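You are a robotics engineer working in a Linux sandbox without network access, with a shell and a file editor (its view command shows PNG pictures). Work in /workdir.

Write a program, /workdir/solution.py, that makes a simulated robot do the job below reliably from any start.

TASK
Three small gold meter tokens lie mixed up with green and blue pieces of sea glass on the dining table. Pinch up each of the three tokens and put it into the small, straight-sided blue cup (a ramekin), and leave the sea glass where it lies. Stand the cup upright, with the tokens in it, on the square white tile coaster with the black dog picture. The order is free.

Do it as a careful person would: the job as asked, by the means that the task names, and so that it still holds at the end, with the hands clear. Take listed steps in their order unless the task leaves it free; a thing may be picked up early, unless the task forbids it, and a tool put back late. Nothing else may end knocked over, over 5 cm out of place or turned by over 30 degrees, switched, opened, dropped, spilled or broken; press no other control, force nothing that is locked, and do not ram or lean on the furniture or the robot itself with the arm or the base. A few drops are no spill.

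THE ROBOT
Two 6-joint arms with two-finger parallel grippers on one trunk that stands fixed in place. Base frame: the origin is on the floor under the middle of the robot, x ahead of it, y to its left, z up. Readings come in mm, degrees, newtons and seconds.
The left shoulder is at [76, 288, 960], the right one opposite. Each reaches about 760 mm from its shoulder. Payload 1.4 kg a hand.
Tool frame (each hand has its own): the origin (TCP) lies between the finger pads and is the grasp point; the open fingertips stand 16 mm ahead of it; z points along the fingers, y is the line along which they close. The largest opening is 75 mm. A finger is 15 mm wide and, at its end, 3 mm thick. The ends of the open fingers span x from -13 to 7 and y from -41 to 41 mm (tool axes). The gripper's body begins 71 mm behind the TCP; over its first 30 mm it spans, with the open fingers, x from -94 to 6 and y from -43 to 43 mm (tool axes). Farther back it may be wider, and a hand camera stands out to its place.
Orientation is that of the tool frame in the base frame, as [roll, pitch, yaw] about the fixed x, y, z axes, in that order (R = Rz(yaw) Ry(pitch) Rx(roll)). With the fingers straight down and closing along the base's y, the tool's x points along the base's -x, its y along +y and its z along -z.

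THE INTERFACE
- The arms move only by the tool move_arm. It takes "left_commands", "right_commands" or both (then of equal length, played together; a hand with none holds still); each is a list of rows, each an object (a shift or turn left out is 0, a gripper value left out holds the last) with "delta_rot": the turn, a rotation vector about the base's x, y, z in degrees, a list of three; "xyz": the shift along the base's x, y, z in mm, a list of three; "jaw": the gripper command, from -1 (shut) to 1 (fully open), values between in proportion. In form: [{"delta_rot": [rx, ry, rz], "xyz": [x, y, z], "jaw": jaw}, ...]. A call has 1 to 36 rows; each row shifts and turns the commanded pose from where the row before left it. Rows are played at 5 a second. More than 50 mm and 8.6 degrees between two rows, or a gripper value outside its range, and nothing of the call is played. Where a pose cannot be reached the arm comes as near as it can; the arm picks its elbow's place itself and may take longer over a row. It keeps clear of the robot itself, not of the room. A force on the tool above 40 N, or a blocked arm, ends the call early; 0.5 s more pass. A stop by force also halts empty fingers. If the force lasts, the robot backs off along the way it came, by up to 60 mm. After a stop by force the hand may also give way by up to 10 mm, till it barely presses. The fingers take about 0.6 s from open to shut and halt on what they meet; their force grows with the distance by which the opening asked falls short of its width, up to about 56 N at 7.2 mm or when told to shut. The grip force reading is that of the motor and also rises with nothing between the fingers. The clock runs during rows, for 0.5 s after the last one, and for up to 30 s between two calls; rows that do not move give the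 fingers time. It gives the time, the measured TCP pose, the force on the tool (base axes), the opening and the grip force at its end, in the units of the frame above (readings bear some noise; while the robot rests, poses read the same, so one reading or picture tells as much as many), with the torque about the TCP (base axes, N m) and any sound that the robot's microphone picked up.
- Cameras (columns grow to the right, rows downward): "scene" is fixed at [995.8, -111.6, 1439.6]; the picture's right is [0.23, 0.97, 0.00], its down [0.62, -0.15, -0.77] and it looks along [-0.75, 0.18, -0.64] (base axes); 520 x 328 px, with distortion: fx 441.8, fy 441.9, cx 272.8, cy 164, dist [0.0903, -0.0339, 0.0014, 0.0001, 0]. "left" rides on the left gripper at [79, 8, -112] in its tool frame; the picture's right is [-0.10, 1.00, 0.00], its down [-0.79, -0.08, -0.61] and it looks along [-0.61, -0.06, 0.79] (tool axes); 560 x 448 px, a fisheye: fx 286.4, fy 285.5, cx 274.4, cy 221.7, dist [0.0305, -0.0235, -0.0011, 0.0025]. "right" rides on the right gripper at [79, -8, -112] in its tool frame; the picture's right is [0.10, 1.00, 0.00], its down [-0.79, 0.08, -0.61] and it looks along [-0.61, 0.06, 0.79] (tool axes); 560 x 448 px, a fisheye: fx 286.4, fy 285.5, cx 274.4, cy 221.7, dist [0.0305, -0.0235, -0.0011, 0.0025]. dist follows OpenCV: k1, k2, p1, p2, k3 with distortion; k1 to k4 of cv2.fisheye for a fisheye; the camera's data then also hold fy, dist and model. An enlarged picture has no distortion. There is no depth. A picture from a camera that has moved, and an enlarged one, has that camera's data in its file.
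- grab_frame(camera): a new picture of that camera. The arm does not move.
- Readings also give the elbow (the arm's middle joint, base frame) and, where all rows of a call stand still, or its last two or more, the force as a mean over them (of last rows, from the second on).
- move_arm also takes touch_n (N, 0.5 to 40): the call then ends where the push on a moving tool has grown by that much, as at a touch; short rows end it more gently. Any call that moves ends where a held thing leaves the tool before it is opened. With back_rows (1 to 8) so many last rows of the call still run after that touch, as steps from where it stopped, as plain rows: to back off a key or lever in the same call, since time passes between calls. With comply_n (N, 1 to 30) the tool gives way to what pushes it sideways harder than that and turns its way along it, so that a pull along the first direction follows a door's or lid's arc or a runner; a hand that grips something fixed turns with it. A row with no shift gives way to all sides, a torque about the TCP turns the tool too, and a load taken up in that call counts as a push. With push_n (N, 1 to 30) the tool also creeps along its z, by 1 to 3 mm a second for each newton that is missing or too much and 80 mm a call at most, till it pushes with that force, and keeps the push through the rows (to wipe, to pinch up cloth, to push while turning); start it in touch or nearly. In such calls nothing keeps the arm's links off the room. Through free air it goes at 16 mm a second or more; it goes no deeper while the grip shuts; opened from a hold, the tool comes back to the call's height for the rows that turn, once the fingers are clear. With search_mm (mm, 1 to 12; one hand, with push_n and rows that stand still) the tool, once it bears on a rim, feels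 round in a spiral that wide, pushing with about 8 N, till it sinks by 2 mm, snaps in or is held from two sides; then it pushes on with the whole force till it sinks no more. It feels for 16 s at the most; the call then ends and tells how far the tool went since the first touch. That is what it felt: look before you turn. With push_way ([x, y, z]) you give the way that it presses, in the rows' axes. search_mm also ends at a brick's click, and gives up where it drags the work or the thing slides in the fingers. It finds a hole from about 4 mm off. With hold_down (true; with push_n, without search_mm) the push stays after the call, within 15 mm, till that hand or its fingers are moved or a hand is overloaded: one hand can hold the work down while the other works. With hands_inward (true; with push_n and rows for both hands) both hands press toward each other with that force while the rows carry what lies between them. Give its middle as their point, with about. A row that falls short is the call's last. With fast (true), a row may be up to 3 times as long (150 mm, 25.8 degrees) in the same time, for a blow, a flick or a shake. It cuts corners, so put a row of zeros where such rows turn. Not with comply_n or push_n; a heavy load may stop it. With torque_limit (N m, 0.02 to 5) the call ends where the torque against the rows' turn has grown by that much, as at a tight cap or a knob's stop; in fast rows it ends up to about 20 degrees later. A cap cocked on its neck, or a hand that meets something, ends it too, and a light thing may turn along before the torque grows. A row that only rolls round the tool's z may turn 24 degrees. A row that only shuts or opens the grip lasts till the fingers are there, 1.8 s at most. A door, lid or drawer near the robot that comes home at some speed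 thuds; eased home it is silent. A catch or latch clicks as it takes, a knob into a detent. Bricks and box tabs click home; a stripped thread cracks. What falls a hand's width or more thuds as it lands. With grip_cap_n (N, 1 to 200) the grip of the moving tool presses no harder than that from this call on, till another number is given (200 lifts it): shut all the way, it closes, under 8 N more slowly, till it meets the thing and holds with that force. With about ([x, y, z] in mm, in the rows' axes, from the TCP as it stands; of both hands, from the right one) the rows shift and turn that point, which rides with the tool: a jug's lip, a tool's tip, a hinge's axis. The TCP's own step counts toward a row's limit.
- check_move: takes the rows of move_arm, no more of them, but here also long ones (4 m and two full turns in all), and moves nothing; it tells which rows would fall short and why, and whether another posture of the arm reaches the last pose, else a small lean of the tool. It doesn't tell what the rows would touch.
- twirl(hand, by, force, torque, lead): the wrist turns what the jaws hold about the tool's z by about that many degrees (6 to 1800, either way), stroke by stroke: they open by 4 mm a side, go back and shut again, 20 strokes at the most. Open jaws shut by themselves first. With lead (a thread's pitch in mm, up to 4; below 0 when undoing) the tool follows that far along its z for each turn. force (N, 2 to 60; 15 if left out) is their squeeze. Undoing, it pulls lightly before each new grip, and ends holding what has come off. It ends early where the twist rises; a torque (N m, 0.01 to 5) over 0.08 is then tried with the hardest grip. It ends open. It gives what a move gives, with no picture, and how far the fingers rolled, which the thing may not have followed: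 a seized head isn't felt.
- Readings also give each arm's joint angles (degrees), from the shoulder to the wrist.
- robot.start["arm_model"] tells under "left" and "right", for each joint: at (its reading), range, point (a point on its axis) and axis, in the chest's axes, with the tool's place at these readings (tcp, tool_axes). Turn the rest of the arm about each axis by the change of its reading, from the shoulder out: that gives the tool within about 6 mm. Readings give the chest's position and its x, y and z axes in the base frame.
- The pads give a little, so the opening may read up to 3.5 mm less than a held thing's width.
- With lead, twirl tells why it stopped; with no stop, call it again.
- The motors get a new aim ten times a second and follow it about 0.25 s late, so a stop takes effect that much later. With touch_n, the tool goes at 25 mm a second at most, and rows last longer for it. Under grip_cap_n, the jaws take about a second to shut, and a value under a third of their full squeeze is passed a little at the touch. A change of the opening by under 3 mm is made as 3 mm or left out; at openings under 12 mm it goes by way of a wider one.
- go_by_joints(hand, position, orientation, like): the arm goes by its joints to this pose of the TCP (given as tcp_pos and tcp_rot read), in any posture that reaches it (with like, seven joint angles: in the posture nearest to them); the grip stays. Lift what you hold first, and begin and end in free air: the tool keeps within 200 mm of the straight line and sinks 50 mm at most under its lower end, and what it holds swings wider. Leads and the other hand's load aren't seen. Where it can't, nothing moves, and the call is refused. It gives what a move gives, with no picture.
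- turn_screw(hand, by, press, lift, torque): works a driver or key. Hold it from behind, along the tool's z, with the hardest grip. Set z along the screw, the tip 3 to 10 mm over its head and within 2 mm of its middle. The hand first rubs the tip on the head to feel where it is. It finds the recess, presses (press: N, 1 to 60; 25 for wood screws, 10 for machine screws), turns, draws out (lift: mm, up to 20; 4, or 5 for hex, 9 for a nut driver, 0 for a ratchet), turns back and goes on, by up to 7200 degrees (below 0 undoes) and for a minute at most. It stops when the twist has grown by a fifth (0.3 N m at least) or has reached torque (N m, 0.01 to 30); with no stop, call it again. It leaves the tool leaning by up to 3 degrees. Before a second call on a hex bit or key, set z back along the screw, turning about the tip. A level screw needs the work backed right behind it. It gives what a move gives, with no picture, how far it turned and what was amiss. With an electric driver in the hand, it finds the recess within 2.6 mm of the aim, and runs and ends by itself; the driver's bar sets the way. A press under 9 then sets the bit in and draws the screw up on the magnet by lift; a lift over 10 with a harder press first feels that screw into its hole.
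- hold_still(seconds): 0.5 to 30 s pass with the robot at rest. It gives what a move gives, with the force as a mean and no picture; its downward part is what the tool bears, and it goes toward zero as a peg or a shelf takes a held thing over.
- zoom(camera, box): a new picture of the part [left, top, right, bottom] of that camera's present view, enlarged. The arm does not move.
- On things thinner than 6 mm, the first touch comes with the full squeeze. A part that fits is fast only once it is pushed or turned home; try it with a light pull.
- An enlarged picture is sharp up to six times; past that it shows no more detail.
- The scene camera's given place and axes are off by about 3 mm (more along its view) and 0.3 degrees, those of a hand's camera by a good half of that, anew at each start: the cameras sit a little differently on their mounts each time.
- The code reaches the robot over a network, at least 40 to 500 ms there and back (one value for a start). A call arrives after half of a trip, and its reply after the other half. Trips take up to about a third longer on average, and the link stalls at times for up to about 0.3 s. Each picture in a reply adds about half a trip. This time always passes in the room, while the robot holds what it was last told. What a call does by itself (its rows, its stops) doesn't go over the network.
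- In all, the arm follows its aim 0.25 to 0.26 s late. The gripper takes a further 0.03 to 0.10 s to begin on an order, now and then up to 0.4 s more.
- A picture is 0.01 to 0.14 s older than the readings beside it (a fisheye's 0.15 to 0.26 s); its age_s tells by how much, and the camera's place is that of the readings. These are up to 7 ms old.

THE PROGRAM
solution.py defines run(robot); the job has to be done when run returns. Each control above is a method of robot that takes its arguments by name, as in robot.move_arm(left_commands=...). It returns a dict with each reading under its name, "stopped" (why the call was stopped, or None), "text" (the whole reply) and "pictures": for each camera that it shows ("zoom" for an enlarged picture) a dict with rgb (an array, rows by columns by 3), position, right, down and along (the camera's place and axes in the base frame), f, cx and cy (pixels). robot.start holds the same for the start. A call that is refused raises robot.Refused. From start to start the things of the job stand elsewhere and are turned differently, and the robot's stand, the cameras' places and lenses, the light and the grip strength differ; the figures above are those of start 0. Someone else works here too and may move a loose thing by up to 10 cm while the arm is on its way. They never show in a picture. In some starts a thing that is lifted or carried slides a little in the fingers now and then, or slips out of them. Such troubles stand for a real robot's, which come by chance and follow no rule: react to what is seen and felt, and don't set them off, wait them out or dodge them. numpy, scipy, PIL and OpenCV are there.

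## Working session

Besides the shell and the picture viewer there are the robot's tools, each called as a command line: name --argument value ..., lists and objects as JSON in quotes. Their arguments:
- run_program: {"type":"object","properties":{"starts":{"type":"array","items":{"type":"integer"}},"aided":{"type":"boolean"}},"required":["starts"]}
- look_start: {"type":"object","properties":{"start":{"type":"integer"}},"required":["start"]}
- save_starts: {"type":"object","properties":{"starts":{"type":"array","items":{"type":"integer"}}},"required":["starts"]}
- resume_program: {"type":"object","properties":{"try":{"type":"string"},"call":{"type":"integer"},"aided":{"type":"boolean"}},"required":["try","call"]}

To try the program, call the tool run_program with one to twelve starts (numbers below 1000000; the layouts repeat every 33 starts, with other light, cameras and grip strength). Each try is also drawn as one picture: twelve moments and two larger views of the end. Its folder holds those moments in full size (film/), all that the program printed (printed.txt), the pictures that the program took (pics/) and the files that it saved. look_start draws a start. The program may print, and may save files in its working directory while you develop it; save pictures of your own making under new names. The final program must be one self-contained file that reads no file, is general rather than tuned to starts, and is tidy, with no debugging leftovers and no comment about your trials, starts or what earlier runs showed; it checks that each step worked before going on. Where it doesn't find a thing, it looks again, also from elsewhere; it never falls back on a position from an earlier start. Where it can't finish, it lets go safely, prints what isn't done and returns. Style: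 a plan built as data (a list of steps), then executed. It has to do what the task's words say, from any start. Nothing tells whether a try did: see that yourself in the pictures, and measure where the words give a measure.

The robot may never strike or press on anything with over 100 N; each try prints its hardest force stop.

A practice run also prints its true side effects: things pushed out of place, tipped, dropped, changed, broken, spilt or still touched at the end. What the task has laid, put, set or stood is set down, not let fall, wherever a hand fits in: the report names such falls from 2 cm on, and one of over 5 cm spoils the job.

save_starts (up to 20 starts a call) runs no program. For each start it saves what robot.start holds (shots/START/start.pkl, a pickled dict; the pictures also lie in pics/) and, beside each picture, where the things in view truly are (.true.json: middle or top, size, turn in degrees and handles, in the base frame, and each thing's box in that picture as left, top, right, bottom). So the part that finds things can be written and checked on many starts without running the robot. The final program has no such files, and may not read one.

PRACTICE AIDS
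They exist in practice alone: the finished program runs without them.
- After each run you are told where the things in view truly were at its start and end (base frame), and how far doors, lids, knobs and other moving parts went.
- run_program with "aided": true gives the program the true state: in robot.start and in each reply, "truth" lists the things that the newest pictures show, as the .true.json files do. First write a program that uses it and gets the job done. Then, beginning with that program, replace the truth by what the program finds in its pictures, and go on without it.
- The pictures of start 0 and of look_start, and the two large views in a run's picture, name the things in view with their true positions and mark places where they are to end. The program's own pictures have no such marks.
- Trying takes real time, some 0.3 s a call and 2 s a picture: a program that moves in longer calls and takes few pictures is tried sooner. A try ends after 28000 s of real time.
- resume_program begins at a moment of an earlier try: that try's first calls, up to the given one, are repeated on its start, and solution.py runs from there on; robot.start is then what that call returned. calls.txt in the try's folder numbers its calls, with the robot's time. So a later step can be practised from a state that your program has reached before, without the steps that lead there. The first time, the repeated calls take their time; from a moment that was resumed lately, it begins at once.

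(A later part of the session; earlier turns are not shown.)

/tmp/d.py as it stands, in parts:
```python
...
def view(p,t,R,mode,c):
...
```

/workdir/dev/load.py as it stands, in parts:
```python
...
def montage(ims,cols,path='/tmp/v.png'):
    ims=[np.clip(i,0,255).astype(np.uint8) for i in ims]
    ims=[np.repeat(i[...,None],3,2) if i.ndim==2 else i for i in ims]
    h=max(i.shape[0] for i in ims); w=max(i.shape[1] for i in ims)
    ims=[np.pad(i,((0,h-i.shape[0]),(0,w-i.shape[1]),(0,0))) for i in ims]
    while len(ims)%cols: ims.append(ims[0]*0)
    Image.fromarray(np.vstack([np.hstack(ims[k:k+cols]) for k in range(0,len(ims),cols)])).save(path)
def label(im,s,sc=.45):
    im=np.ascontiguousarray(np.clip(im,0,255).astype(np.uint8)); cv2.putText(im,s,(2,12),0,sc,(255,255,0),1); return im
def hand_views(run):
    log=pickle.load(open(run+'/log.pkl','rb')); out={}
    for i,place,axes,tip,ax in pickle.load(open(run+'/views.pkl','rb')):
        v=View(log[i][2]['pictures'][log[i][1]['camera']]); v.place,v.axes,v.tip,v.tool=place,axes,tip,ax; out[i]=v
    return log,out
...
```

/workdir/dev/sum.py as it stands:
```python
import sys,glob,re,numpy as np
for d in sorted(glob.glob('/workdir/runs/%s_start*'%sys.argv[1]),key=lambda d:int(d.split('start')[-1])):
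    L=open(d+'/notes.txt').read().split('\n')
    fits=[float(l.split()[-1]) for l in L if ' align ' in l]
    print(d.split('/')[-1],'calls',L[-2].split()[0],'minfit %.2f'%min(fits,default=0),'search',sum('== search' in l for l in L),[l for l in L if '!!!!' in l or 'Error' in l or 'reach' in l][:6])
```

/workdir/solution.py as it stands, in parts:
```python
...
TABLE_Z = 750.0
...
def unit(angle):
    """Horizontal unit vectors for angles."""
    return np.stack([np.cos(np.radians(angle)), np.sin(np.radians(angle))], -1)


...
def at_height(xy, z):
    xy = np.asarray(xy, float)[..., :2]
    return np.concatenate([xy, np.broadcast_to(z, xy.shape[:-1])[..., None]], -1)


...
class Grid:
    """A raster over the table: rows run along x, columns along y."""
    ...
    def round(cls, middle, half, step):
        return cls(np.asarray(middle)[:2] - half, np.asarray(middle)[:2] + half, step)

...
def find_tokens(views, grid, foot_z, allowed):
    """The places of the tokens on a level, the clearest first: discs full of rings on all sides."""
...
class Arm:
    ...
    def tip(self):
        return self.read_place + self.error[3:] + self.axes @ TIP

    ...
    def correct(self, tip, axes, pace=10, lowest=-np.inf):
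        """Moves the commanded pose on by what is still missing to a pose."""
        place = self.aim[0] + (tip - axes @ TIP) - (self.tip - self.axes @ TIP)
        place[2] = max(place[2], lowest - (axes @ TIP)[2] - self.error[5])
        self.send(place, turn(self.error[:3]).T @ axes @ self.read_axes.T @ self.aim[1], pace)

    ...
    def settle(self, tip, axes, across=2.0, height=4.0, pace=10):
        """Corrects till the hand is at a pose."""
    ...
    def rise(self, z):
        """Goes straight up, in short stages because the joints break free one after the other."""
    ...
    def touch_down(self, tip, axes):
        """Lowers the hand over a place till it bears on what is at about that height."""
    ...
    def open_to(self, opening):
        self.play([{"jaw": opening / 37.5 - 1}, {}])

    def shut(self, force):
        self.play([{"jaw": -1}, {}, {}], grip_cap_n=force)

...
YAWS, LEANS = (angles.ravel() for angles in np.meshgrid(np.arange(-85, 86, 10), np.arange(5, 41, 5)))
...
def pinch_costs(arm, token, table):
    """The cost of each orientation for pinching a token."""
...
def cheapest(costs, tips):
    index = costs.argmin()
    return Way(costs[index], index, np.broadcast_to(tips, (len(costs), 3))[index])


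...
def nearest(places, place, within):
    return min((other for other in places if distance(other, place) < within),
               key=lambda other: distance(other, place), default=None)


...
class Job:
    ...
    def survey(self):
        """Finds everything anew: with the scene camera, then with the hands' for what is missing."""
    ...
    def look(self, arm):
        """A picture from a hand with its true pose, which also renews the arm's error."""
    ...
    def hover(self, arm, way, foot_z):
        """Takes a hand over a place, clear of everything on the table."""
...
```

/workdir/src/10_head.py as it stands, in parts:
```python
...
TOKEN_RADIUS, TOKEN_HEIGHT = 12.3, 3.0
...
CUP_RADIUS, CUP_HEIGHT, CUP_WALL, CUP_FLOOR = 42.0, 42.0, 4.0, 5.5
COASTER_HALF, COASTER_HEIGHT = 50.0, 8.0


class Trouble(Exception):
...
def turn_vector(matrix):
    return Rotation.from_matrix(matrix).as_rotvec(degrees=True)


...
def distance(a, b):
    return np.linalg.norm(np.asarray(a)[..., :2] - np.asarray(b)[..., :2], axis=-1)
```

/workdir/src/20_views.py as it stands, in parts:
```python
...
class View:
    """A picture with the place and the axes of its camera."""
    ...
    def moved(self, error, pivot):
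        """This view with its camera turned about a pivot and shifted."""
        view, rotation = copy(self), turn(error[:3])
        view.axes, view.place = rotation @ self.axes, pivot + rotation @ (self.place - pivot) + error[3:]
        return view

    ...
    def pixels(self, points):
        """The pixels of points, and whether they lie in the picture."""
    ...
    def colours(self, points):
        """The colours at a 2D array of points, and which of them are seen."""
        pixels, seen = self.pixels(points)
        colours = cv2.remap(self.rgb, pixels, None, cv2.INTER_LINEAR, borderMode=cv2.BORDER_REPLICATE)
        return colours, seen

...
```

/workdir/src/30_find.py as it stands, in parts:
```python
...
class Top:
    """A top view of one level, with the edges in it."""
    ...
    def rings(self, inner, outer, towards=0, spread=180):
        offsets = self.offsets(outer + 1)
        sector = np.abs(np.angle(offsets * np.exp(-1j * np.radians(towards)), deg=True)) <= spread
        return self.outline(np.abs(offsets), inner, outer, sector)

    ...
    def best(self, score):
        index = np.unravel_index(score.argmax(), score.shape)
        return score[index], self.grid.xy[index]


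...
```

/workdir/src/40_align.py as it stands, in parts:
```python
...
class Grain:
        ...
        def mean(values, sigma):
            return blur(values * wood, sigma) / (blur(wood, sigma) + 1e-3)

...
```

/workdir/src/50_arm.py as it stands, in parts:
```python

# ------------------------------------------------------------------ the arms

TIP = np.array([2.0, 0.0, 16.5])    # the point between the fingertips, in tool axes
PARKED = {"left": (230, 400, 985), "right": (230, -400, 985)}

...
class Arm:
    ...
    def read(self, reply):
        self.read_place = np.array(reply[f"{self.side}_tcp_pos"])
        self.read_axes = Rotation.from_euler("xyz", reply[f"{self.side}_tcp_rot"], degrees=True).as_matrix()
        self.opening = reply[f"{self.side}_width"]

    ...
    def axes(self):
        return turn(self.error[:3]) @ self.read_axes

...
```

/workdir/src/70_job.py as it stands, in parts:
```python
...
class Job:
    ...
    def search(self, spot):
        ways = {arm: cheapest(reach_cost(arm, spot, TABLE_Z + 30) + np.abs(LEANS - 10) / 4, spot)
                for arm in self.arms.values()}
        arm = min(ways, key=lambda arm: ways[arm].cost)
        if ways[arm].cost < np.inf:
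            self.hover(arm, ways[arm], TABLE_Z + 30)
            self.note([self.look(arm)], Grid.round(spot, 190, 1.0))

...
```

```bash
cd /workdir; cat > dev/pin.py <<'EOF'
# one line per pinch: pose at contact, after shut
import sys,glob,re,numpy as np
for d in sorted(sum([glob.glob('/workdir/runs/%s*'%a) for a in sys.argv[1:]],[])):
    L=open(d+'/notes.txt').read().split('\n'); cur=None
    for i,l in enumerate(L):
        if '== ' in l: cur=l
        if '> touch_down' in l and 'pinch' in cur:
            g=np.array(eval(re.search(r'\[.*?\]',l).group())); j=i+1; T=[]
            while ' tip ' in L[j]: T.append(L[j]); j+=1
            P=[np.array(eval(re.search(r'\[.*?\]',t).group())) for t in T]
            yaw=float(re.search(r' y(\S+)',l).group(1)); u=np.array([np.cos(np.radians(yaw)),np.sin(np.radians(yaw))]); v=np.array([-u[1],u[0]])
            f=lambda p:'(%.1f %.1f z%.1f)'%((p-g)[:2]@u,(p-g)[:2]@v,p[2]-g[2])
            k=j
            while '==' not in L[k] and '!!!!' not in L[k]: k+=1
            print(d.split('start')[-1],l.split()[0],cur.split()[3][0],' '.join(l.split()[-3:-1]),'n%d'%(len(T)-1),f(P[-2]),' '.join(re.search(r' l\S+ r\S+',T[-2]).group().split()),'lagz',re.search(r'lag \[.*?, .*?, (.*?)\]',T[-2]).group(1),'shut',f(P[-1]),re.search(r' w \S+ \S+',T[-1]).group(),L[k][:40] if '!!!!' in L[k] else 'ok')
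EOF
python dev/pin.py 007
```

```text
11 16 l y-25 l25.0 n3 (2.4 -0.4 z1.5) l25.4 r-0.1 lagz 10.0 shut (2.9 -0.6 z1.5)  w 22.90 23.00 ok
11 50 l y-15 l20.0 n3 (-1.4 -0.4 z2.1) l19.9 r0.1 lagz 9.1 shut (-0.8 -0.4 z1.7)  w 22.90 22.60 ok
11 85 l y-75 l35.0 n2 (1.3 4.2 z3.8) l35.2 r0.8 lagz 6.9 shut (1.7 3.6 z2.5)  w 22.90 22.30 ok
12 14 r y35 l10.0 n3 (0.6 -0.2 z0.3) l10.3 r-0.2 lagz 11.9 shut (0.7 0.3 z0.2)  w 23.50 22.50 ok
12 51 l y-25 l10.0 n3 (0.2 -0.7 z-0.8) l9.9 r-0.1 lagz 10.8 shut (0.9 1.0 z-1.0)  w 23.00 22.10 ok
12 90 l y-85 l30.0 n5 (-1.0 -1.2 z-0.1) l29.7 r-0.4 lagz 11.7 shut (2.0 0.1 z0.1)  w 0.00 44.70 96 !!!! the token is not in the fingers
12 146 r y35 l25.0 n2 (2.5 -0.1 z2.0) l25.4 r0.0 lagz 13.2 shut (3.9 0.5 z0.8)  w 22.80 22.40 ok
16 15 l y-35 l25.0 n2 (0.6 -0.0 z3.1) l25.2 r0.0 lagz 12.4 shut (5.3 -1.5 z6.8)  w 0.30 0.10 18 !!!! the left arm was stopped: stoppe
16 40 l y-25 l20.0 n3 (3.2 -0.3 z1.8) l20.7 r-0.1 lagz 9.7 shut (3.6 0.5 z2.1)  w 22.80 24.70 ok
16 74 l y-35 l25.0 n3 (2.9 -0.2 z2.4) l25.6 r0.0 lagz 12.5 shut (2.8 -2.9 z2.2)  w 22.80 24.60 ok
16 114 l y-85 l35.0 n2 (0.7 0.5 z1.4) l35.1 r0.0 lagz 11.4 shut (1.0 1.8 z2.4)  w 0.00 8.60 117 !!!! the token is not in the fingers
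16 141 l y-85 l40.0 n3 (-1.1 -0.9 z2.5) l39.8 r-0.2 lagz 10.2 shut (0.7 2.6 z3.0)  w 0.00 22.20 145 !!!! the token is not in the fingers
16 169 l y-85 l40.0 n2 (0.4 -0.0 z3.2) l39.9 r-0.3 lagz 10.4 shut (3.0 3.2 z3.2)  w 0.00 20.60 172 !!!! the token is not in the fingers
16 224 r y35 l40.0 n2 (-1.2 -1.1 z1.8) l39.7 r0.1 lagz 11.0 shut (2.2 -1.2 z2.0)  w 0.00 21.10 227 !!!! the token is not in the fingers
16 249 r y35 l40.0 n3 (0.8 0.1 z1.7) l40.2 r-0.0 lagz 15.6 shut (2.3 1.2 z1.6)  w 0.00 21.40 253 !!!! the token is not in the fingers
16 275 l y-35 l35.0 n2 (-0.7 -0.7 z3.9) l34.9 r-0.1 lagz 13.6 shut (2.5 1.3 z3.9)  w 0.00 1.20 278 !!!! the token is not in the fingers
16 300 l y-25 l35.0 n2 (-1.5 -0.9 z3.4) l34.5 r0.1 lagz 14.7 shut (6.5 -0.6 z4.2)  w 0.00 25.30 303 !!!! the token is not in the fingers
16 326 l y-25 l35.0 n2 (0.1 -0.4 z3.5) l35.0 r0.1 lagz 12.4 shut (4.3 0.4 z5.0)  w 0.00 20.80 329 !!!! the token is not in the fingers
16 353 l y-25 l35.0 n2 (0.9 -0.5 z3.6) l35.0 r-0.1 lagz 11.2 shut (4.3 0.4 z5.0)  w 0.00 25.80 356 !!!! the token is not in the fingers
16 400 l y-25 l40.0 n5 (0.9 0.1 z5.9) l39.8 r-0.0 lagz 24.4 shut (5.5 1.7 z6.1)  w 22.80 24.90 ok
2 17 r y35 l25.0 n3 (-0.1 0.3 z0.0) l24.9 r0.1 lagz 10.9 shut (3.1 -0.1 z2.8)  w 0.00 45.20 21 !!!! the token is not in the fingers
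2 46 r y35 l25.0 n2 (0.5 0.3 z-0.3) l25.1 r0.1 lagz 9.6 shut (3.1 0.4 z2.8)  w 0.00 10.30 49 !!!! the token is not in the fingers
2 74 r y35 l25.0 n3 (0.4 0.4 z-0.5) l25.0 r0.1 lagz 11.0 shut (4.5 0.8 z2.7)  w 0.00 29.50 78 !!!! the token is not in the fingers
2 106 r y35 l25.0 n6 (3.2 -0.5 z-1.0) l25.7 r-0.0 lagz 12.0 shut (3.4 -0.0 z-0.9)  w 22.70 22.10 115 !!!! the right arm was stopped: stop
2 139 r y35 l25.0 n3 (-1.2 0.6 z0.0) l24.7 r-0.1 lagz 13.0 shut (4.5 -0.1 z2.8)  w 0.00 45.70 143 !!!! the token is not in the fingers
2 167 r y35 l25.0 n3 (0.6 0.3 z-0.4) l25.0 r0.1 lagz 15.1 shut (3.3 0.4 z-0.3)  w 22.70 21.90 173 !!!! the right arm was stopped: stop
2 196 r y35 l25.0 n3 (-0.8 0.1 z-0.5) l24.8 r0.1 lagz 14.4 shut (7.0 -0.1 z0.0)  w 22.70 22.70 ok
2 259 l y-15 l25.0 n3 (0.8 -0.7 z-0.5) l25.2 r-0.0 lagz 9.5 shut (2.8 -1.5 z-0.6)  w 22.70 21.90 ok
2 291 l y5 l25.0 n3 (1.1 -1.9 z-0.8) l25.1 r-0.5 lagz 10.3 shut (3.2 -1.7 z-0.9)  w 22.70 22.30 ok
23 18 l y-55 l15.0 n3 (3.2 1.1 z4.7) l15.6 r0.4 lagz 11.9 shut (2.9 -1.6 z4.7)  w 22.90 23.40 ok
23 50 l y-45 l20.0 n2 (-0.1 -0.0 z5.4) l20.0 r-0.0 lagz 14.1 shut (1.1 0.9 z5.5)  w 22.60 20.90 ok
23 82 r y35 l30.0 n2 (0.8 0.4 z1.9) l30.1 r0.1 lagz 12.3 shut (1.1 2.5 z1.7)  w 22.90 24.10 ok
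30 16 l y-25 l15.0 n2 (0.1 -0.0 z2.8) l15.0 r0.0 lagz 10.6 shut (0.5 0.0 z2.8)  w 23.80 21.40 ok
30 50 l y-15 l25.0 n2 (-1.5 0.0 z2.4) l24.8 r-0.2 lagz 9.9 shut (2.6 1.4 z2.7)  w 22.90 21.30 ok
30 82 l y5 l35.0 n3 (-0.2 0.1 z3.0) l35.1 r-0.1 lagz 10.1 shut (0.6 0.8 z3.0)  w 23.50 22.00 ok
```

```bash
cd /workdir
cat > dev/exp4.py <<'EOF'

TRIALS=[(l,o,0,25) for l in (15,25,35) for o in (-6,-3,0,3,6,9)]
def run(robot):
    job=Job(robot); job.survey(); out=open('trials.txt','w')
    ways=[(pinch_costs(a,t,job.table)[LEANS==15].min()+pinch_costs(a,t,job.table)[LEANS==35].min(),s,t) for t in job.table.tokens for s,a in job.arms.items()]
    _,side,token=min(ways,key=lambda w:w[0]); arm=job.arms[side]; job.table.tokens=[t for t in job.table.tokens if t is not token]
    for lean,off,press,grip in TRIALS:
        try:
            way=cheapest(pinch_costs(arm,token,job.table)+1000*(LEANS!=lean),token); u=at_height(unit(YAWS[way.index]),0)
            job.hover(arm,way,TABLE_Z); arm.open_to(40)
            token=nearest(find_tokens([job.look(arm)],Grid.round(token,70,1.),750.,True),token,40)
            arm.settle(token+[0,0,22],way.axes)
            token=nearest(find_tokens([job.look(arm)],Grid.round(token,30,.5),750.,True),token,12)
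            g=token+off*u
            arm.settle(g+[0,0,14],way.axes,across=1.5); arm.touch_down(g,way.axes)
            if press: arm.correct(at_height(g,arm.tip[2]-press),way.axes,4)
            robot.zoom(camera=side,box=[200,100,350,250]); n=len(robot.log)-1; p0=arm.tip
            try: arm.shut(grip)
            except Trouble: pass
            p1=arm.tip; w=arm.opening; w2=0
            if w>19:
                try: arm.rise(p1[2]+12); w2=arm.opening; robot.zoom(camera=side,box=[200,100,350,250]); arm.touch_down(p1,way.axes)
                except Trouble: pass
            print(side[0],n,'lean',lean,'off',off,'press',press,'grip',grip,'at %.1f z%.1f'%((p0-token)@u,p0[2]-750),'shut %.1f z%.1f'%((p1-token)@u,p1[2]-750),'w',w,w2,file=out,flush=True)
            arm.open_to(40); arm.rise(790)
        except Trouble as t: print('trouble',t,file=out,flush=True); arm.rise(800)
EOF
cat src/*.py dev/exp4.py dev/tail.py > solution.py
```

```text
(no output)
```

run_program --starts '[9,0]' --aided true

```text
start 9: the program ran to its end; ended at 515 s after 443 calls; force stops 0; side effects: none; picture: runs/008_start9/film.png
truly, at the start (base frame, mm): meter token middle [330.0, 14.0, 751.0], turned 77.0 degrees; ramekin middle [421.0, -85.0, 771.0], turned -21.0 degrees; meter token middle [333.0, 69.0, 751.0], turned -180.0 degrees; meter token middle [466.0, 165.0, 751.0], turned -75.0 degrees; tile coaster middle [373.0, -267.0, 754.0], turned 133.0 degrees; sea glass middle [349.0, 160.0, 754.0], turned 180.0 degrees; sea glass middle [491.0, 110.0, 754.0], turned 180.0 degrees; sea glass middle [521.0, -30.0, 754.0], turned 180.0 degrees; candle lid middle [700.0, -150.0, 852.0], turned 180.0 degrees; jar candle middle [700.0, -150.0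, 800.0], turned 180.0 degrees; battery charger middle [680.0, 242.0, 765.0], turned -180.0 degrees
truly, at the end (base frame, mm): meter token middle [346.0, 9.0, 751.0], turned 84.0 degrees; ramekin middle [421.0, -85.0, 771.0], turned -21.0 degrees; meter token middle [333.0, 69.0, 751.0], turned -180.0 degrees; meter token middle [466.0, 165.0, 751.0], turned -75.0 degrees; tile coaster middle [373.0, -267.0, 754.0], turned 133.0 degrees; sea glass middle [349.0, 160.0, 754.0], turned 180.0 degrees; sea glass middle [521.0, -30.0, 754.0], turned 180.0 degrees; sea glass middle [491.0, 110.0, 754.0], turned 180.0 degrees; jar candle middle [700.0, -150.0, 800.0], turned 180.0 degrees; candle lid middle [700.0, -150.0, 852.0], turned 180.0 degrees; back charger bay middle [688.0, 225.0, 786.0], slid to -0.0 (shut 0.0, open 0.0); battery charger middle [680.0, 242.0, 765.0], turned -180.0 degrees; front charger bay middle [688.0, 267.0, 786.0], slid to -0.0 (shut 0.0, open 0.0)
truly, parts that move: front charger bay slides from 0 (shut) to 0 (open) mm: -0 at the start, -0 to -0 on the way, -0 at the end; back charger bay slides from 0 (shut) to 0 (open) mm: -0 at the start, -0 to -0 on the way, -0 at the end

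start 0: the program ran to its end; ended at 338 s after 274 calls; force stops 0; side effects: none; picture: runs/008_start0/film.png
truly, at the start (base frame, mm): meter token middle [362.0, 0.0, 751.0], turned -75.0 degrees; ramekin middle [447.0, -27.0, 771.0], turned 63.0 degrees; meter token middle [402.0, 43.0, 751.0], turned 176.0 degrees; meter token middle [562.0, 199.0, 751.0], turned -146.0 degrees; tile coaster middle [399.0, -183.0, 754.0], turned -111.0 degrees; sea glass middle [399.0, 160.0, 754.0], turned 180.0 degrees; sea glass middle [571.0, -30.0, 754.0], turned 180.0 degrees; sea glass middle [541.0, 110.0, 754.0], turned 180.0 degrees
truly, at the end (base frame, mm): meter token middle [361.0, -1.0, 751.0], turned -75.0 degrees; ramekin middle [451.0, -28.0, 771.0], turned 59.0 degrees; meter token middle [420.0, 22.0, 751.0], turned 162.0 degrees; meter token middle [562.0, 199.0, 751.0], turned -146.0 degrees; tile coaster middle [399.0, -183.0, 754.0], turned -111.0 degrees; sea glass middle [399.0, 160.0, 754.0], turned 180.0 degrees; sea glass middle [541.0, 110.0, 754.0], turned 180.0 degrees; sea glass middle [571.0, -30.0, 754.0], turned 180.0 degrees; back charger bay middle [738.0, 225.0, 786.0], slid to -0.0 (shut 0.0, open 0.0); battery charger middle [730.0, 242.0, 765.0], turned -180.0 degrees; jar candle middle [750.0, -150.0, 800.0], turned 180.0 degrees; candle lid middle [750.0, -150.0, 852.0], turned 180.0 degrees; front charger bay middle [738.0, 267.0, 786.0], slid to -0.0 (shut 0.0, open 0.0)
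truly, parts that move: back charger bay slides from 0 (shut) to 0 (open) mm: -0 at the start, -0 to -0 on the way, -0 at the end; front charger bay slides from 0 (shut) to 0 (open) mm: -0 at the start, -0 to -0 on the way, -0 at the end
Traceback (most recent call last):
  File "solution.py", line 1061, in run
    try: _run(_R[0])
         ~~~~^^^^^^^
  File "solution.py", line 1004, in run
    g=token+off*u
      ~~~~~^~~~~~
TypeError: unsupported operand type(s) for +: 'NoneType' and 'float'
```

```bash
cd /workdir; paste runs/008_start9/trials.txt runs/008_start0/trials.txt
```

```text
l 21 lean 15 off -6 press 0 grip 25 at -6.3 z2.5 shut -4.9 z2.1 w 22.7 22.7	l 18 lean 15 off -6 press 0 grip 25 at -5.2 z2.5 shut -2.2 z2.5 w 22.8 22.8
l 47 lean 15 off -3 press 0 grip 25 at -2.1 z2.3 shut -1.1 z2.2 w 22.7 22.7	l 47 lean 15 off -3 press 0 grip 25 at -2.8 z2.9 shut -1.3 z2.9 w 22.8 22.8
l 73 lean 15 off 0 press 0 grip 25 at 1.2 z1.7 shut 1.7 z1.6 w 22.7 22.7	l 76 lean 15 off 0 press 0 grip 25 at 0.8 z2.8 shut 1.5 z3.0 w 22.8 22.8
l 101 lean 15 off 3 press 0 grip 25 at 4.7 z2.4 shut 4.9 z2.0 w 22.7 22.7	l 105 lean 15 off 3 press 0 grip 25 at 3.1 z3.4 shut 3.9 z3.2 w 22.8 22.8
l 131 lean 15 off 6 press 0 grip 25 at 6.6 z2.3 shut 7.1 z2.3 w 22.7 22.7	l 136 lean 15 off 6 press 0 grip 25 at 7.3 z2.8 shut 7.8 z2.7 w 22.8 22.8
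l 160 lean 15 off 9 press 0 grip 25 at 12.8 z2.4 shut 13.6 z2.0 w 0.0 0	l 167 lean 15 off 9 press 0 grip 25 at 12.0 z2.8 shut 12.3 z2.7 w 0.0 0
l 179 lean 25 off -6 press 0 grip 25 at -5.9 z2.5 shut -3.1 z2.5 w 22.7 22.7	l 186 lean 25 off -6 press 0 grip 25 at -6.8 z3.8 shut -1.4 z4.9 w 0.0 0
l 204 lean 25 off -3 press 0 grip 25 at -1.9 z1.9 shut -1.4 z1.9 w 22.7 22.7	l 205 lean 25 off -3 press 0 grip 25 at -3.4 z3.3 shut -0.4 z5.1 w 0.0 0
l 230 lean 25 off 0 press 0 grip 25 at -1.6 z1.9 shut 3.2 z2.0 w 22.7 22.7	l 223 lean 25 off 0 press 0 grip 25 at 0.1 z3.5 shut 3.7 z3.0 w 22.8 22.8
l 258 lean 25 off 3 press 0 grip 25 at 2.6 z2.4 shut 6.3 z2.9 w 22.7 22.7	l 251 lean 25 off 3 press 0 grip 25 at 1.6 z3.9 shut 7.0 z4.5 w 22.8 22.8
l 285 lean 25 off 6 press 0 grip 25 at 7.7 z2.0 shut 9.3 z1.8 w 0.0 0	
l 305 lean 25 off 9 press 0 grip 25 at 10.0 z1.9 shut 11.9 z2.0 w 0.0 0	
l 323 lean 35 off -6 press 0 grip 25 at -6.1 z2.1 shut -2.6 z2.3 w 22.7 0	
l 340 lean 35 off -3 press 0 grip 25 at -2.2 z2.5 shut 1.2 z2.6 w 22.7 22.7	
l 365 lean 35 off 0 press 0 grip 25 at -0.8 z2.3 shut 2.5 z2.3 w 22.7 22.7	
l 391 lean 35 off 3 press 0 grip 25 at 2.6 z3.4 shut 7.3 z3.3 w 22.7 22.7	
l 417 lean 35 off 6 press 0 grip 25 at 8.4 z2.4 shut 11.4 z2.6 w 0.0 0	
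l 436 lean 35 off 9 press 0 grip 25 at 9.1 z3.1 shut 12.0 z2.9 w 0.0 0	
```

```bash
cd /workdir; cat > dev/t10.py <<'EOF'
exec(open('/workdir/dev/load.py').read())
def tool_view(log,i):
    side=log[i][1]['camera']; v=View(list(log[i][2]['pictures'].values())[0])
    j=i
    while side+'_tcp_pos' not in log[j][2]: j-=1
    r=log[j][2]; p=np.array(r[side+'_tcp_pos']); R=Rotation.from_euler('xyz',r[side+'_tcp_rot'],degrees=True).as_matrix()
    v.place,v.axes=R.T@(v.place-p),R.T@v.axes
    return v,r[side+'_width']
if __name__=='__main__':
  ims=[]
  for run,idx in (('008_start9',(21,73,131,179,285,323,365,417)),('008_start0',(76,186,205,251))):
    log=pickle.load(open(f'runs/{run}/log.pkl','rb'))
    for i in idx:
        v,w=tool_view(log,i); im=np.clip(v.rgb*1.6,0,255).astype(np.uint8).copy()
        for x,c in ((4.5,(0,255,0)),(-8,(255,0,0))):
            for s in(-1,1):
                q=v.pixels(np.array([x,s*w/2,16.5]))[0]; cv2.circle(im,tuple(int(round(a)) for a in q),2,c,-1)
        ims.append(label(im[130:430,80:520],run+' %d'%i))
  print(v.place)
  montage(ims,4)
EOF
python dev/t10.py
```

```text
[  79.4    8.1 -112.5]
```

View /tmp/v.png

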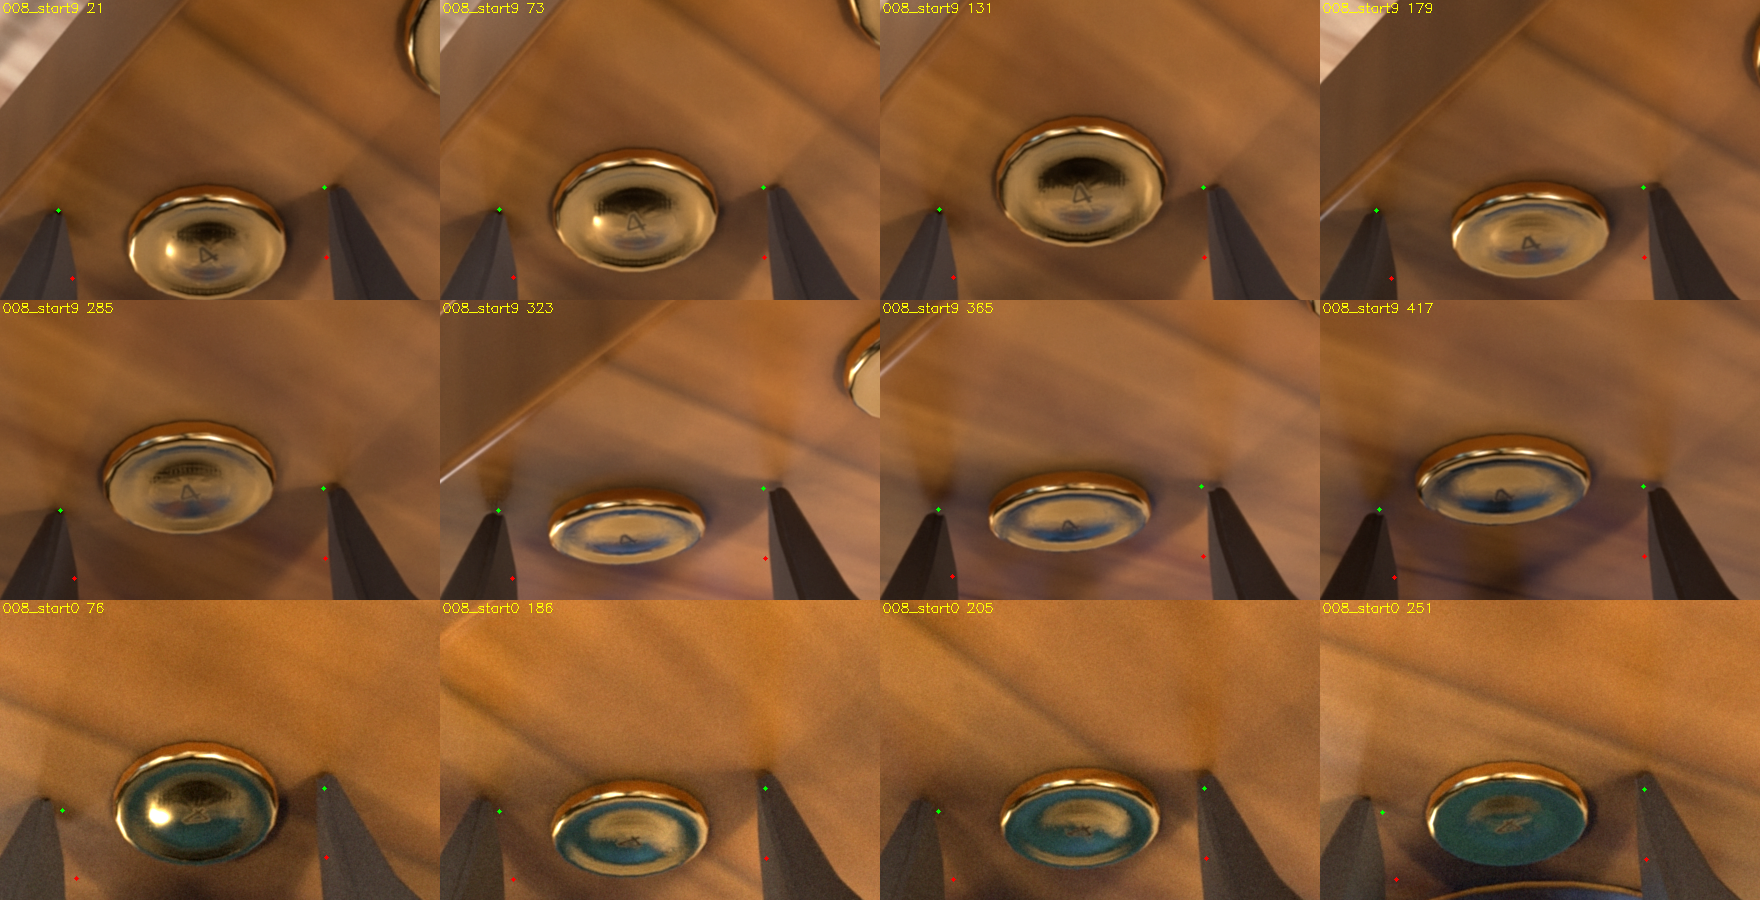

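```bash
cd /workdir
cat > dev/t11.py <<'EOF'
exec(open('/workdir/dev/t10.py').read().split("if __name__")[0])
ims=[]
for run,i in (('008_start9',73),('008_start9',365),('008_start0',76)):
    log=pickle.load(open(f'runs/{run}/log.pkl','rb'))
    v,w=tool_view(log,i)
    for s in(-1,1):
        q0=v.pixels(np.array([4.5,s*w/2,16.5]))[0]; x0,y0=int(q0[0])-70,int(q0[1])-30
        im=cv2.resize(np.clip(v.rgb*1.8,0,255).astype(np.uint8)[y0:y0+150,x0:x0+140],None,fx=2,fy=2,interpolation=cv2.INTER_CUBIC)
        P=np.array([(-22,0,0),(-8,0,16.5),(4.5,0,16.5),(4.5,2,16.5),(5,5,0),(5,6,-10)],float); P[:,1]=s*(P[:,1]+w/2)
        q=(v.pixels(P)[0]-[x0,y0]+.25)*2
        cv2.polylines(im,[np.round(q*16).astype(np.int32)],False,(0,255,0),1,cv2.LINE_AA,4); ims.append(im)
montage(ims,6)
EOF
python dev/t11.py
```

```text
(no output)
```

View /tmp/v.png

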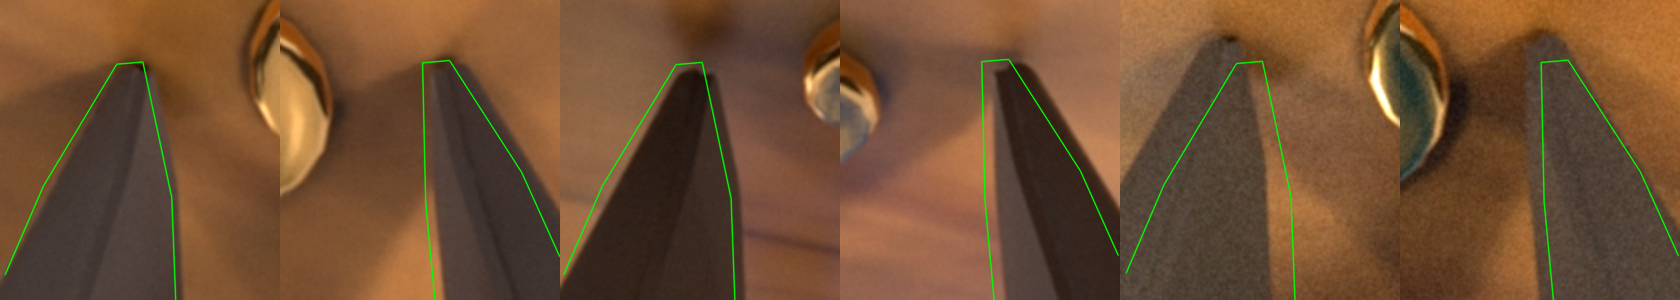

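```bash
cd /workdir; cat >> src/30_find.py <<'EOF'


def find_token_rim(view, expected, reach):
    """The middle of a token from close by, or None. Its face may mirror anything, so its rim alone counts."""
    top = Top([view], Grid.round(expected, reach + 16, 0.25), expected[2] + TOKEN_HEIGHT - 0.5, 0.08)
    sides = [top.rings(TOKEN_RADIUS - 2.3, TOKEN_RADIUS + 0.3, angle, 45) for angle in range(0, 360, 45)]
    score, xy = top.best(np.sort(sides, 0)[:6].mean(0) * (distance(top.grid.xy, expected) < reach))
    LAST['rim'] = score
    return at_height(xy, expected[2]) if score > 0.25 else None


def find_fingertips(view, tip, axes, opening):
    """The middle between the fingertips, from their dark outlines against the table."""
    corners = np.array([(-22, 0, 0), (-8, 0, 16.5), (4.5, 0, 16.5), (4.5, 2, 16.5), (5, 6.3, -10)])
    outward = np.array([(0, -0.5, 0), (0, -0.5, 0), (0.5, 0, 0.3), (0, 0.5, 0)])
    outline = np.linspace(corners[:-1], corners[1:], 12)[1:-1] + [0, opening / 2, 0]
    shifts = at_height(Grid.round((0, 0), 12, 0.3).xy.reshape(-1, 1, 2), 0)
    found = []
    for mirror in ([1, 1, 1], [1, -1, 1]):
        outside, inside = (
            view.colours(tip + shifts + ((outline + way * outward) * mirror - TIP).reshape(-1, 3) @ axes.T)[0]
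            for way in (1, -1))
        contrast = np.log(np.maximum(outside @ [2, 0, -1], 10) / np.maximum(inside @ [2, 0, -1], 10))
        found.append(shifts[np.clip(contrast, -0.5, 0.5).mean(1).argmax(), 0]); LAST['f'] = np.clip(contrast, -0.5, 0.5).mean(1).max()
    LAST['found'] = found
    return tip + np.mean(found, 0)
LAST={}
EOF
sed -i 's/^TIP = np.array.*$//' src/50_arm.py
python - <<'EOF'
s=open('/workdir/src/10_head.py').read()
s=s.replace("COASTER_HALF, COASTER_HEIGHT = 50.0, 8.0\n","COASTER_HALF, COASTER_HEIGHT = 50.0, 8.0\nTIP = np.array([4.0, 0.0, 16.5])    # in tool axes: between the fingers' lowest corners when they lean\n")
open('/workdir/src/10_head.py','w').write(s)
s=open('/workdir/src/50_arm.py').read()
s=s.replace("the arms\n\n\nPARKED","the arms\n\nPARKED")
open('/workdir/src/50_arm.py','w').write(s)
EOF
cat > dev/t12.py <<'EOF'
exec(open('/workdir/dev/t10.py').read().split("if __name__")[0])
ims=[]
for run in ('008_start9','008_start0'):
    log,H=hand_views('runs/'+run)
    for l in open(f'runs/{run}/trials.txt'):
        i=int(l.split()[1]); h=max(k for k in H if k<i); v=View(log[i][2]['pictures']['zoom']); raw=View(log[h][2]['pictures']['left'])
        D=H[h].axes@raw.axes.T; r0=np.array([r for r in (x[2] for x in log[:h]) if 'left_tcp_pos' in r][-1]['left_tcp_pos']); sh=H[h].place-(r0+D@(raw.place-r0))
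        r=log[i-1][2]; p=np.array(r['left_tcp_pos']); ax=D@Rotation.from_euler('xyz',r['left_tcp_rot'],degrees=True).as_matrix()
        v=v.moved(np.r_[turn_vector(D),sh],p); tip=p+sh+ax@TIP
        f=find_fingertips(v,tip,ax,r['left_width']); t=find_token_rim(v,tip,16)
        u=-ax[:2,0]/np.linalg.norm(ax[:2,0]); B=np.array([u,[-u[1],u[0]]])
        print(i,l.split()[3],' '.join(l.split()[10:]),'| f %.2f'%LAST['f'],[(B@x[:2]).round(1).tolist() for x in LAST['found']],'rim %.2f'%LAST['rim'],None if t is None else B@(f-t)[:2])
        if t is not None and i in(73,179,323,417,76,186,205,251):
            im=np.clip(v.rgb*1.6,0,255).astype(np.uint8).copy()
            q=v.pixels(at_height(t[:2]+12*unit(np.arange(0,360,10)),t[2]+2.5))[0]
            for a in list(q)+list(v.pixels(f+np.outer([-.5,.5],ax[:,1])*r['left_width'])[0]): cv2.circle(im,tuple(int(round(b)) for b in a),1,(0,255,0),-1)
            ims.append(im[200:400,110:490])
montage(ims,4)
EOF
python dev/t12.py
```

```text
21 15 at -6.3 z2.5 shut -4.9 z2.1 w 22.7 22.7 | f 0.50 [[-0.2, 0.6], [-0.2, 0.6]] rim 0.61 [-8.9 -1. ]
47 15 at -2.1 z2.3 shut -1.1 z2.2 w 22.7 22.7 | f 0.49 [[-0.2, 1.1], [-0.0, 0.8]] rim 0.63 [-4.2 -0.6]
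73 15 at 1.2 z1.7 shut 1.7 z1.6 w 22.7 22.7 | f 0.49 [[-0.0, 0.8], [-0.2, 0.6]] rim 0.62 [-1.5  0. ]
101 15 at 4.7 z2.4 shut 4.9 z2.0 w 22.7 22.7 | f 0.50 [[-0.6, 1.1], [-0.6, 1.1]] rim 0.63 [ 2.4 -1.2]
131 15 at 6.6 z2.3 shut 7.1 z2.3 w 22.7 22.7 | f 0.50 [[0.0, 0.8], [0.0, 0.4]] rim 0.64 [ 4.2 -1.5]
160 15 at 12.8 z2.4 shut 13.6 z2.0 w 0.0 0 | f 0.50 [[-1.1, 0.6], [-0.4, 0.4]] rim 0.65 [10.9 -2.3]
179 25 at -5.9 z2.5 shut -3.1 z2.5 w 22.7 22.7 | f 0.50 [[-0.2, 1.1], [-0.0, 0.8]] rim 0.58 [-7.9 -1.5]
204 25 at -1.9 z1.9 shut -1.4 z1.9 w 22.7 22.7 | f 0.49 [[-0.6, 0.6], [0.4, 0.4]] rim 0.59 [-4.5 -0.7]
230 25 at -1.6 z1.9 shut 3.2 z2.0 w 22.7 22.7 | f 0.50 [[-0.6, 0.6], [-0.6, 0.2]] rim 0.58 [-3.3  2. ]
258 25 at 2.6 z2.4 shut 6.3 z2.9 w 22.7 22.7 | f 0.50 [[-0.2, 1.1], [0.4, 0.4]] rim 0.60 [0.5 0. ]
285 25 at 7.7 z2.0 shut 9.3 z1.8 w 0.0 0 | f 0.50 [[-0.4, 0.8], [-0.2, 0.6]] rim 0.61 [6.6 0.6]
305 25 at 10.0 z1.9 shut 11.9 z2.0 w 0.0 0 | f 0.50 [[-0.4, 0.8], [0.4, 0.4]] rim 0.58 [ 9.5 -0.1]
323 35 at -6.1 z2.1 shut -2.6 z2.3 w 22.7 0 | f 0.50 [[0.4, 0.8], [0.8, 0.4]] rim 0.67 [-7.   1.9]
340 35 at -2.2 z2.5 shut 1.2 z2.6 w 22.7 22.7 | f 0.49 [[0.2, 1.1], [-0.0, 0.4]] rim 0.69 [-2.9  0.9]
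365 35 at -0.8 z2.3 shut 2.5 z2.3 w 22.7 22.7 | f 0.44 [[0.8, 1.3], [1.3, 0.4]] rim 0.67 [-1.6  1. ]
391 35 at 2.6 z3.4 shut 7.3 z3.3 w 22.7 22.7 | f 0.42 [[0.6, 1.1], [0.2, 0.6]] rim 0.65 [2.  1.4]
417 35 at 8.4 z2.4 shut 11.4 z2.6 w 0.0 0 | f 0.37 [[1.1, 1.1], [1.1, 0.2]] rim 0.62 [9.4 1.2]
436 35 at 9.1 z3.1 shut 12.0 z2.9 w 0.0 0 | f 0.36 [[0.0, 0.8], [0.4, 0.4]] rim 0.61 [9.4 0.3]
18 15 at -5.2 z2.5 shut -2.2 z2.5 w 22.8 22.8 | f 0.50 [[-3.3, -1.0], [-3.1, -0.8]] rim 0.66 [-8.7 -3.5]
47 15 at -2.8 z2.9 shut -1.3 z2.9 w 22.8 22.8 | f 0.49 [[-3.7, -1.1], [-4.2, -0.7]] rim 0.70 [-7.1 -2. ]
76 15 at 0.8 z2.8 shut 1.5 z3.0 w 22.8 22.8 | f 0.49 [[-3.7, -1.1], [-3.4, -1.3]] rim 0.71 [-3.6 -1.7]
105 15 at 3.1 z3.4 shut 3.9 z3.2 w 22.8 22.8 | f 0.48 [[-3.9, -1.3], [-3.4, -1.3]] rim 0.76 [-0.6 -2.5]
136 15 at 7.3 z2.8 shut 7.8 z2.7 w 22.8 22.8 | f 0.47 [[-4.4, -1.0], [-4.4, -1.0]] rim 0.76 [ 1.6 -2.1]
167 15 at 12.0 z2.8 shut 12.3 z2.7 w 0.0 0 | f 0.49 [[-3.0, -1.2], [-3.4, -1.3]] rim 0.77 [ 6.1 -1. ]
186 25 at -6.8 z3.8 shut -1.4 z4.9 w 0.0 0 | f 0.35 [[-4.1, -1.0], [-4.2, -0.8]] rim 0.65 [-10.1  -0.2]
205 25 at -3.4 z3.3 shut -0.4 z5.1 w 0.0 0 | f 0.31 [[-4.3, -1.2], [-4.0, -0.6]] rim 0.69 [-7.9 -2. ]
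223 25 at 0.1 z3.5 shut 3.7 z3.0 w 22.8 22.8 | f 0.33 [[-5.1, -1.3], [-4.2, -0.8]] rim 0.74 [-4.5  1.2]
251 25 at 1.6 z3.9 shut 7.0 z4.5 w 22.8 22.8 | f 0.38 [[-4.1, -1.1], [-4.8, -0.6]] rim 0.70 [-6.5  0.2]
```

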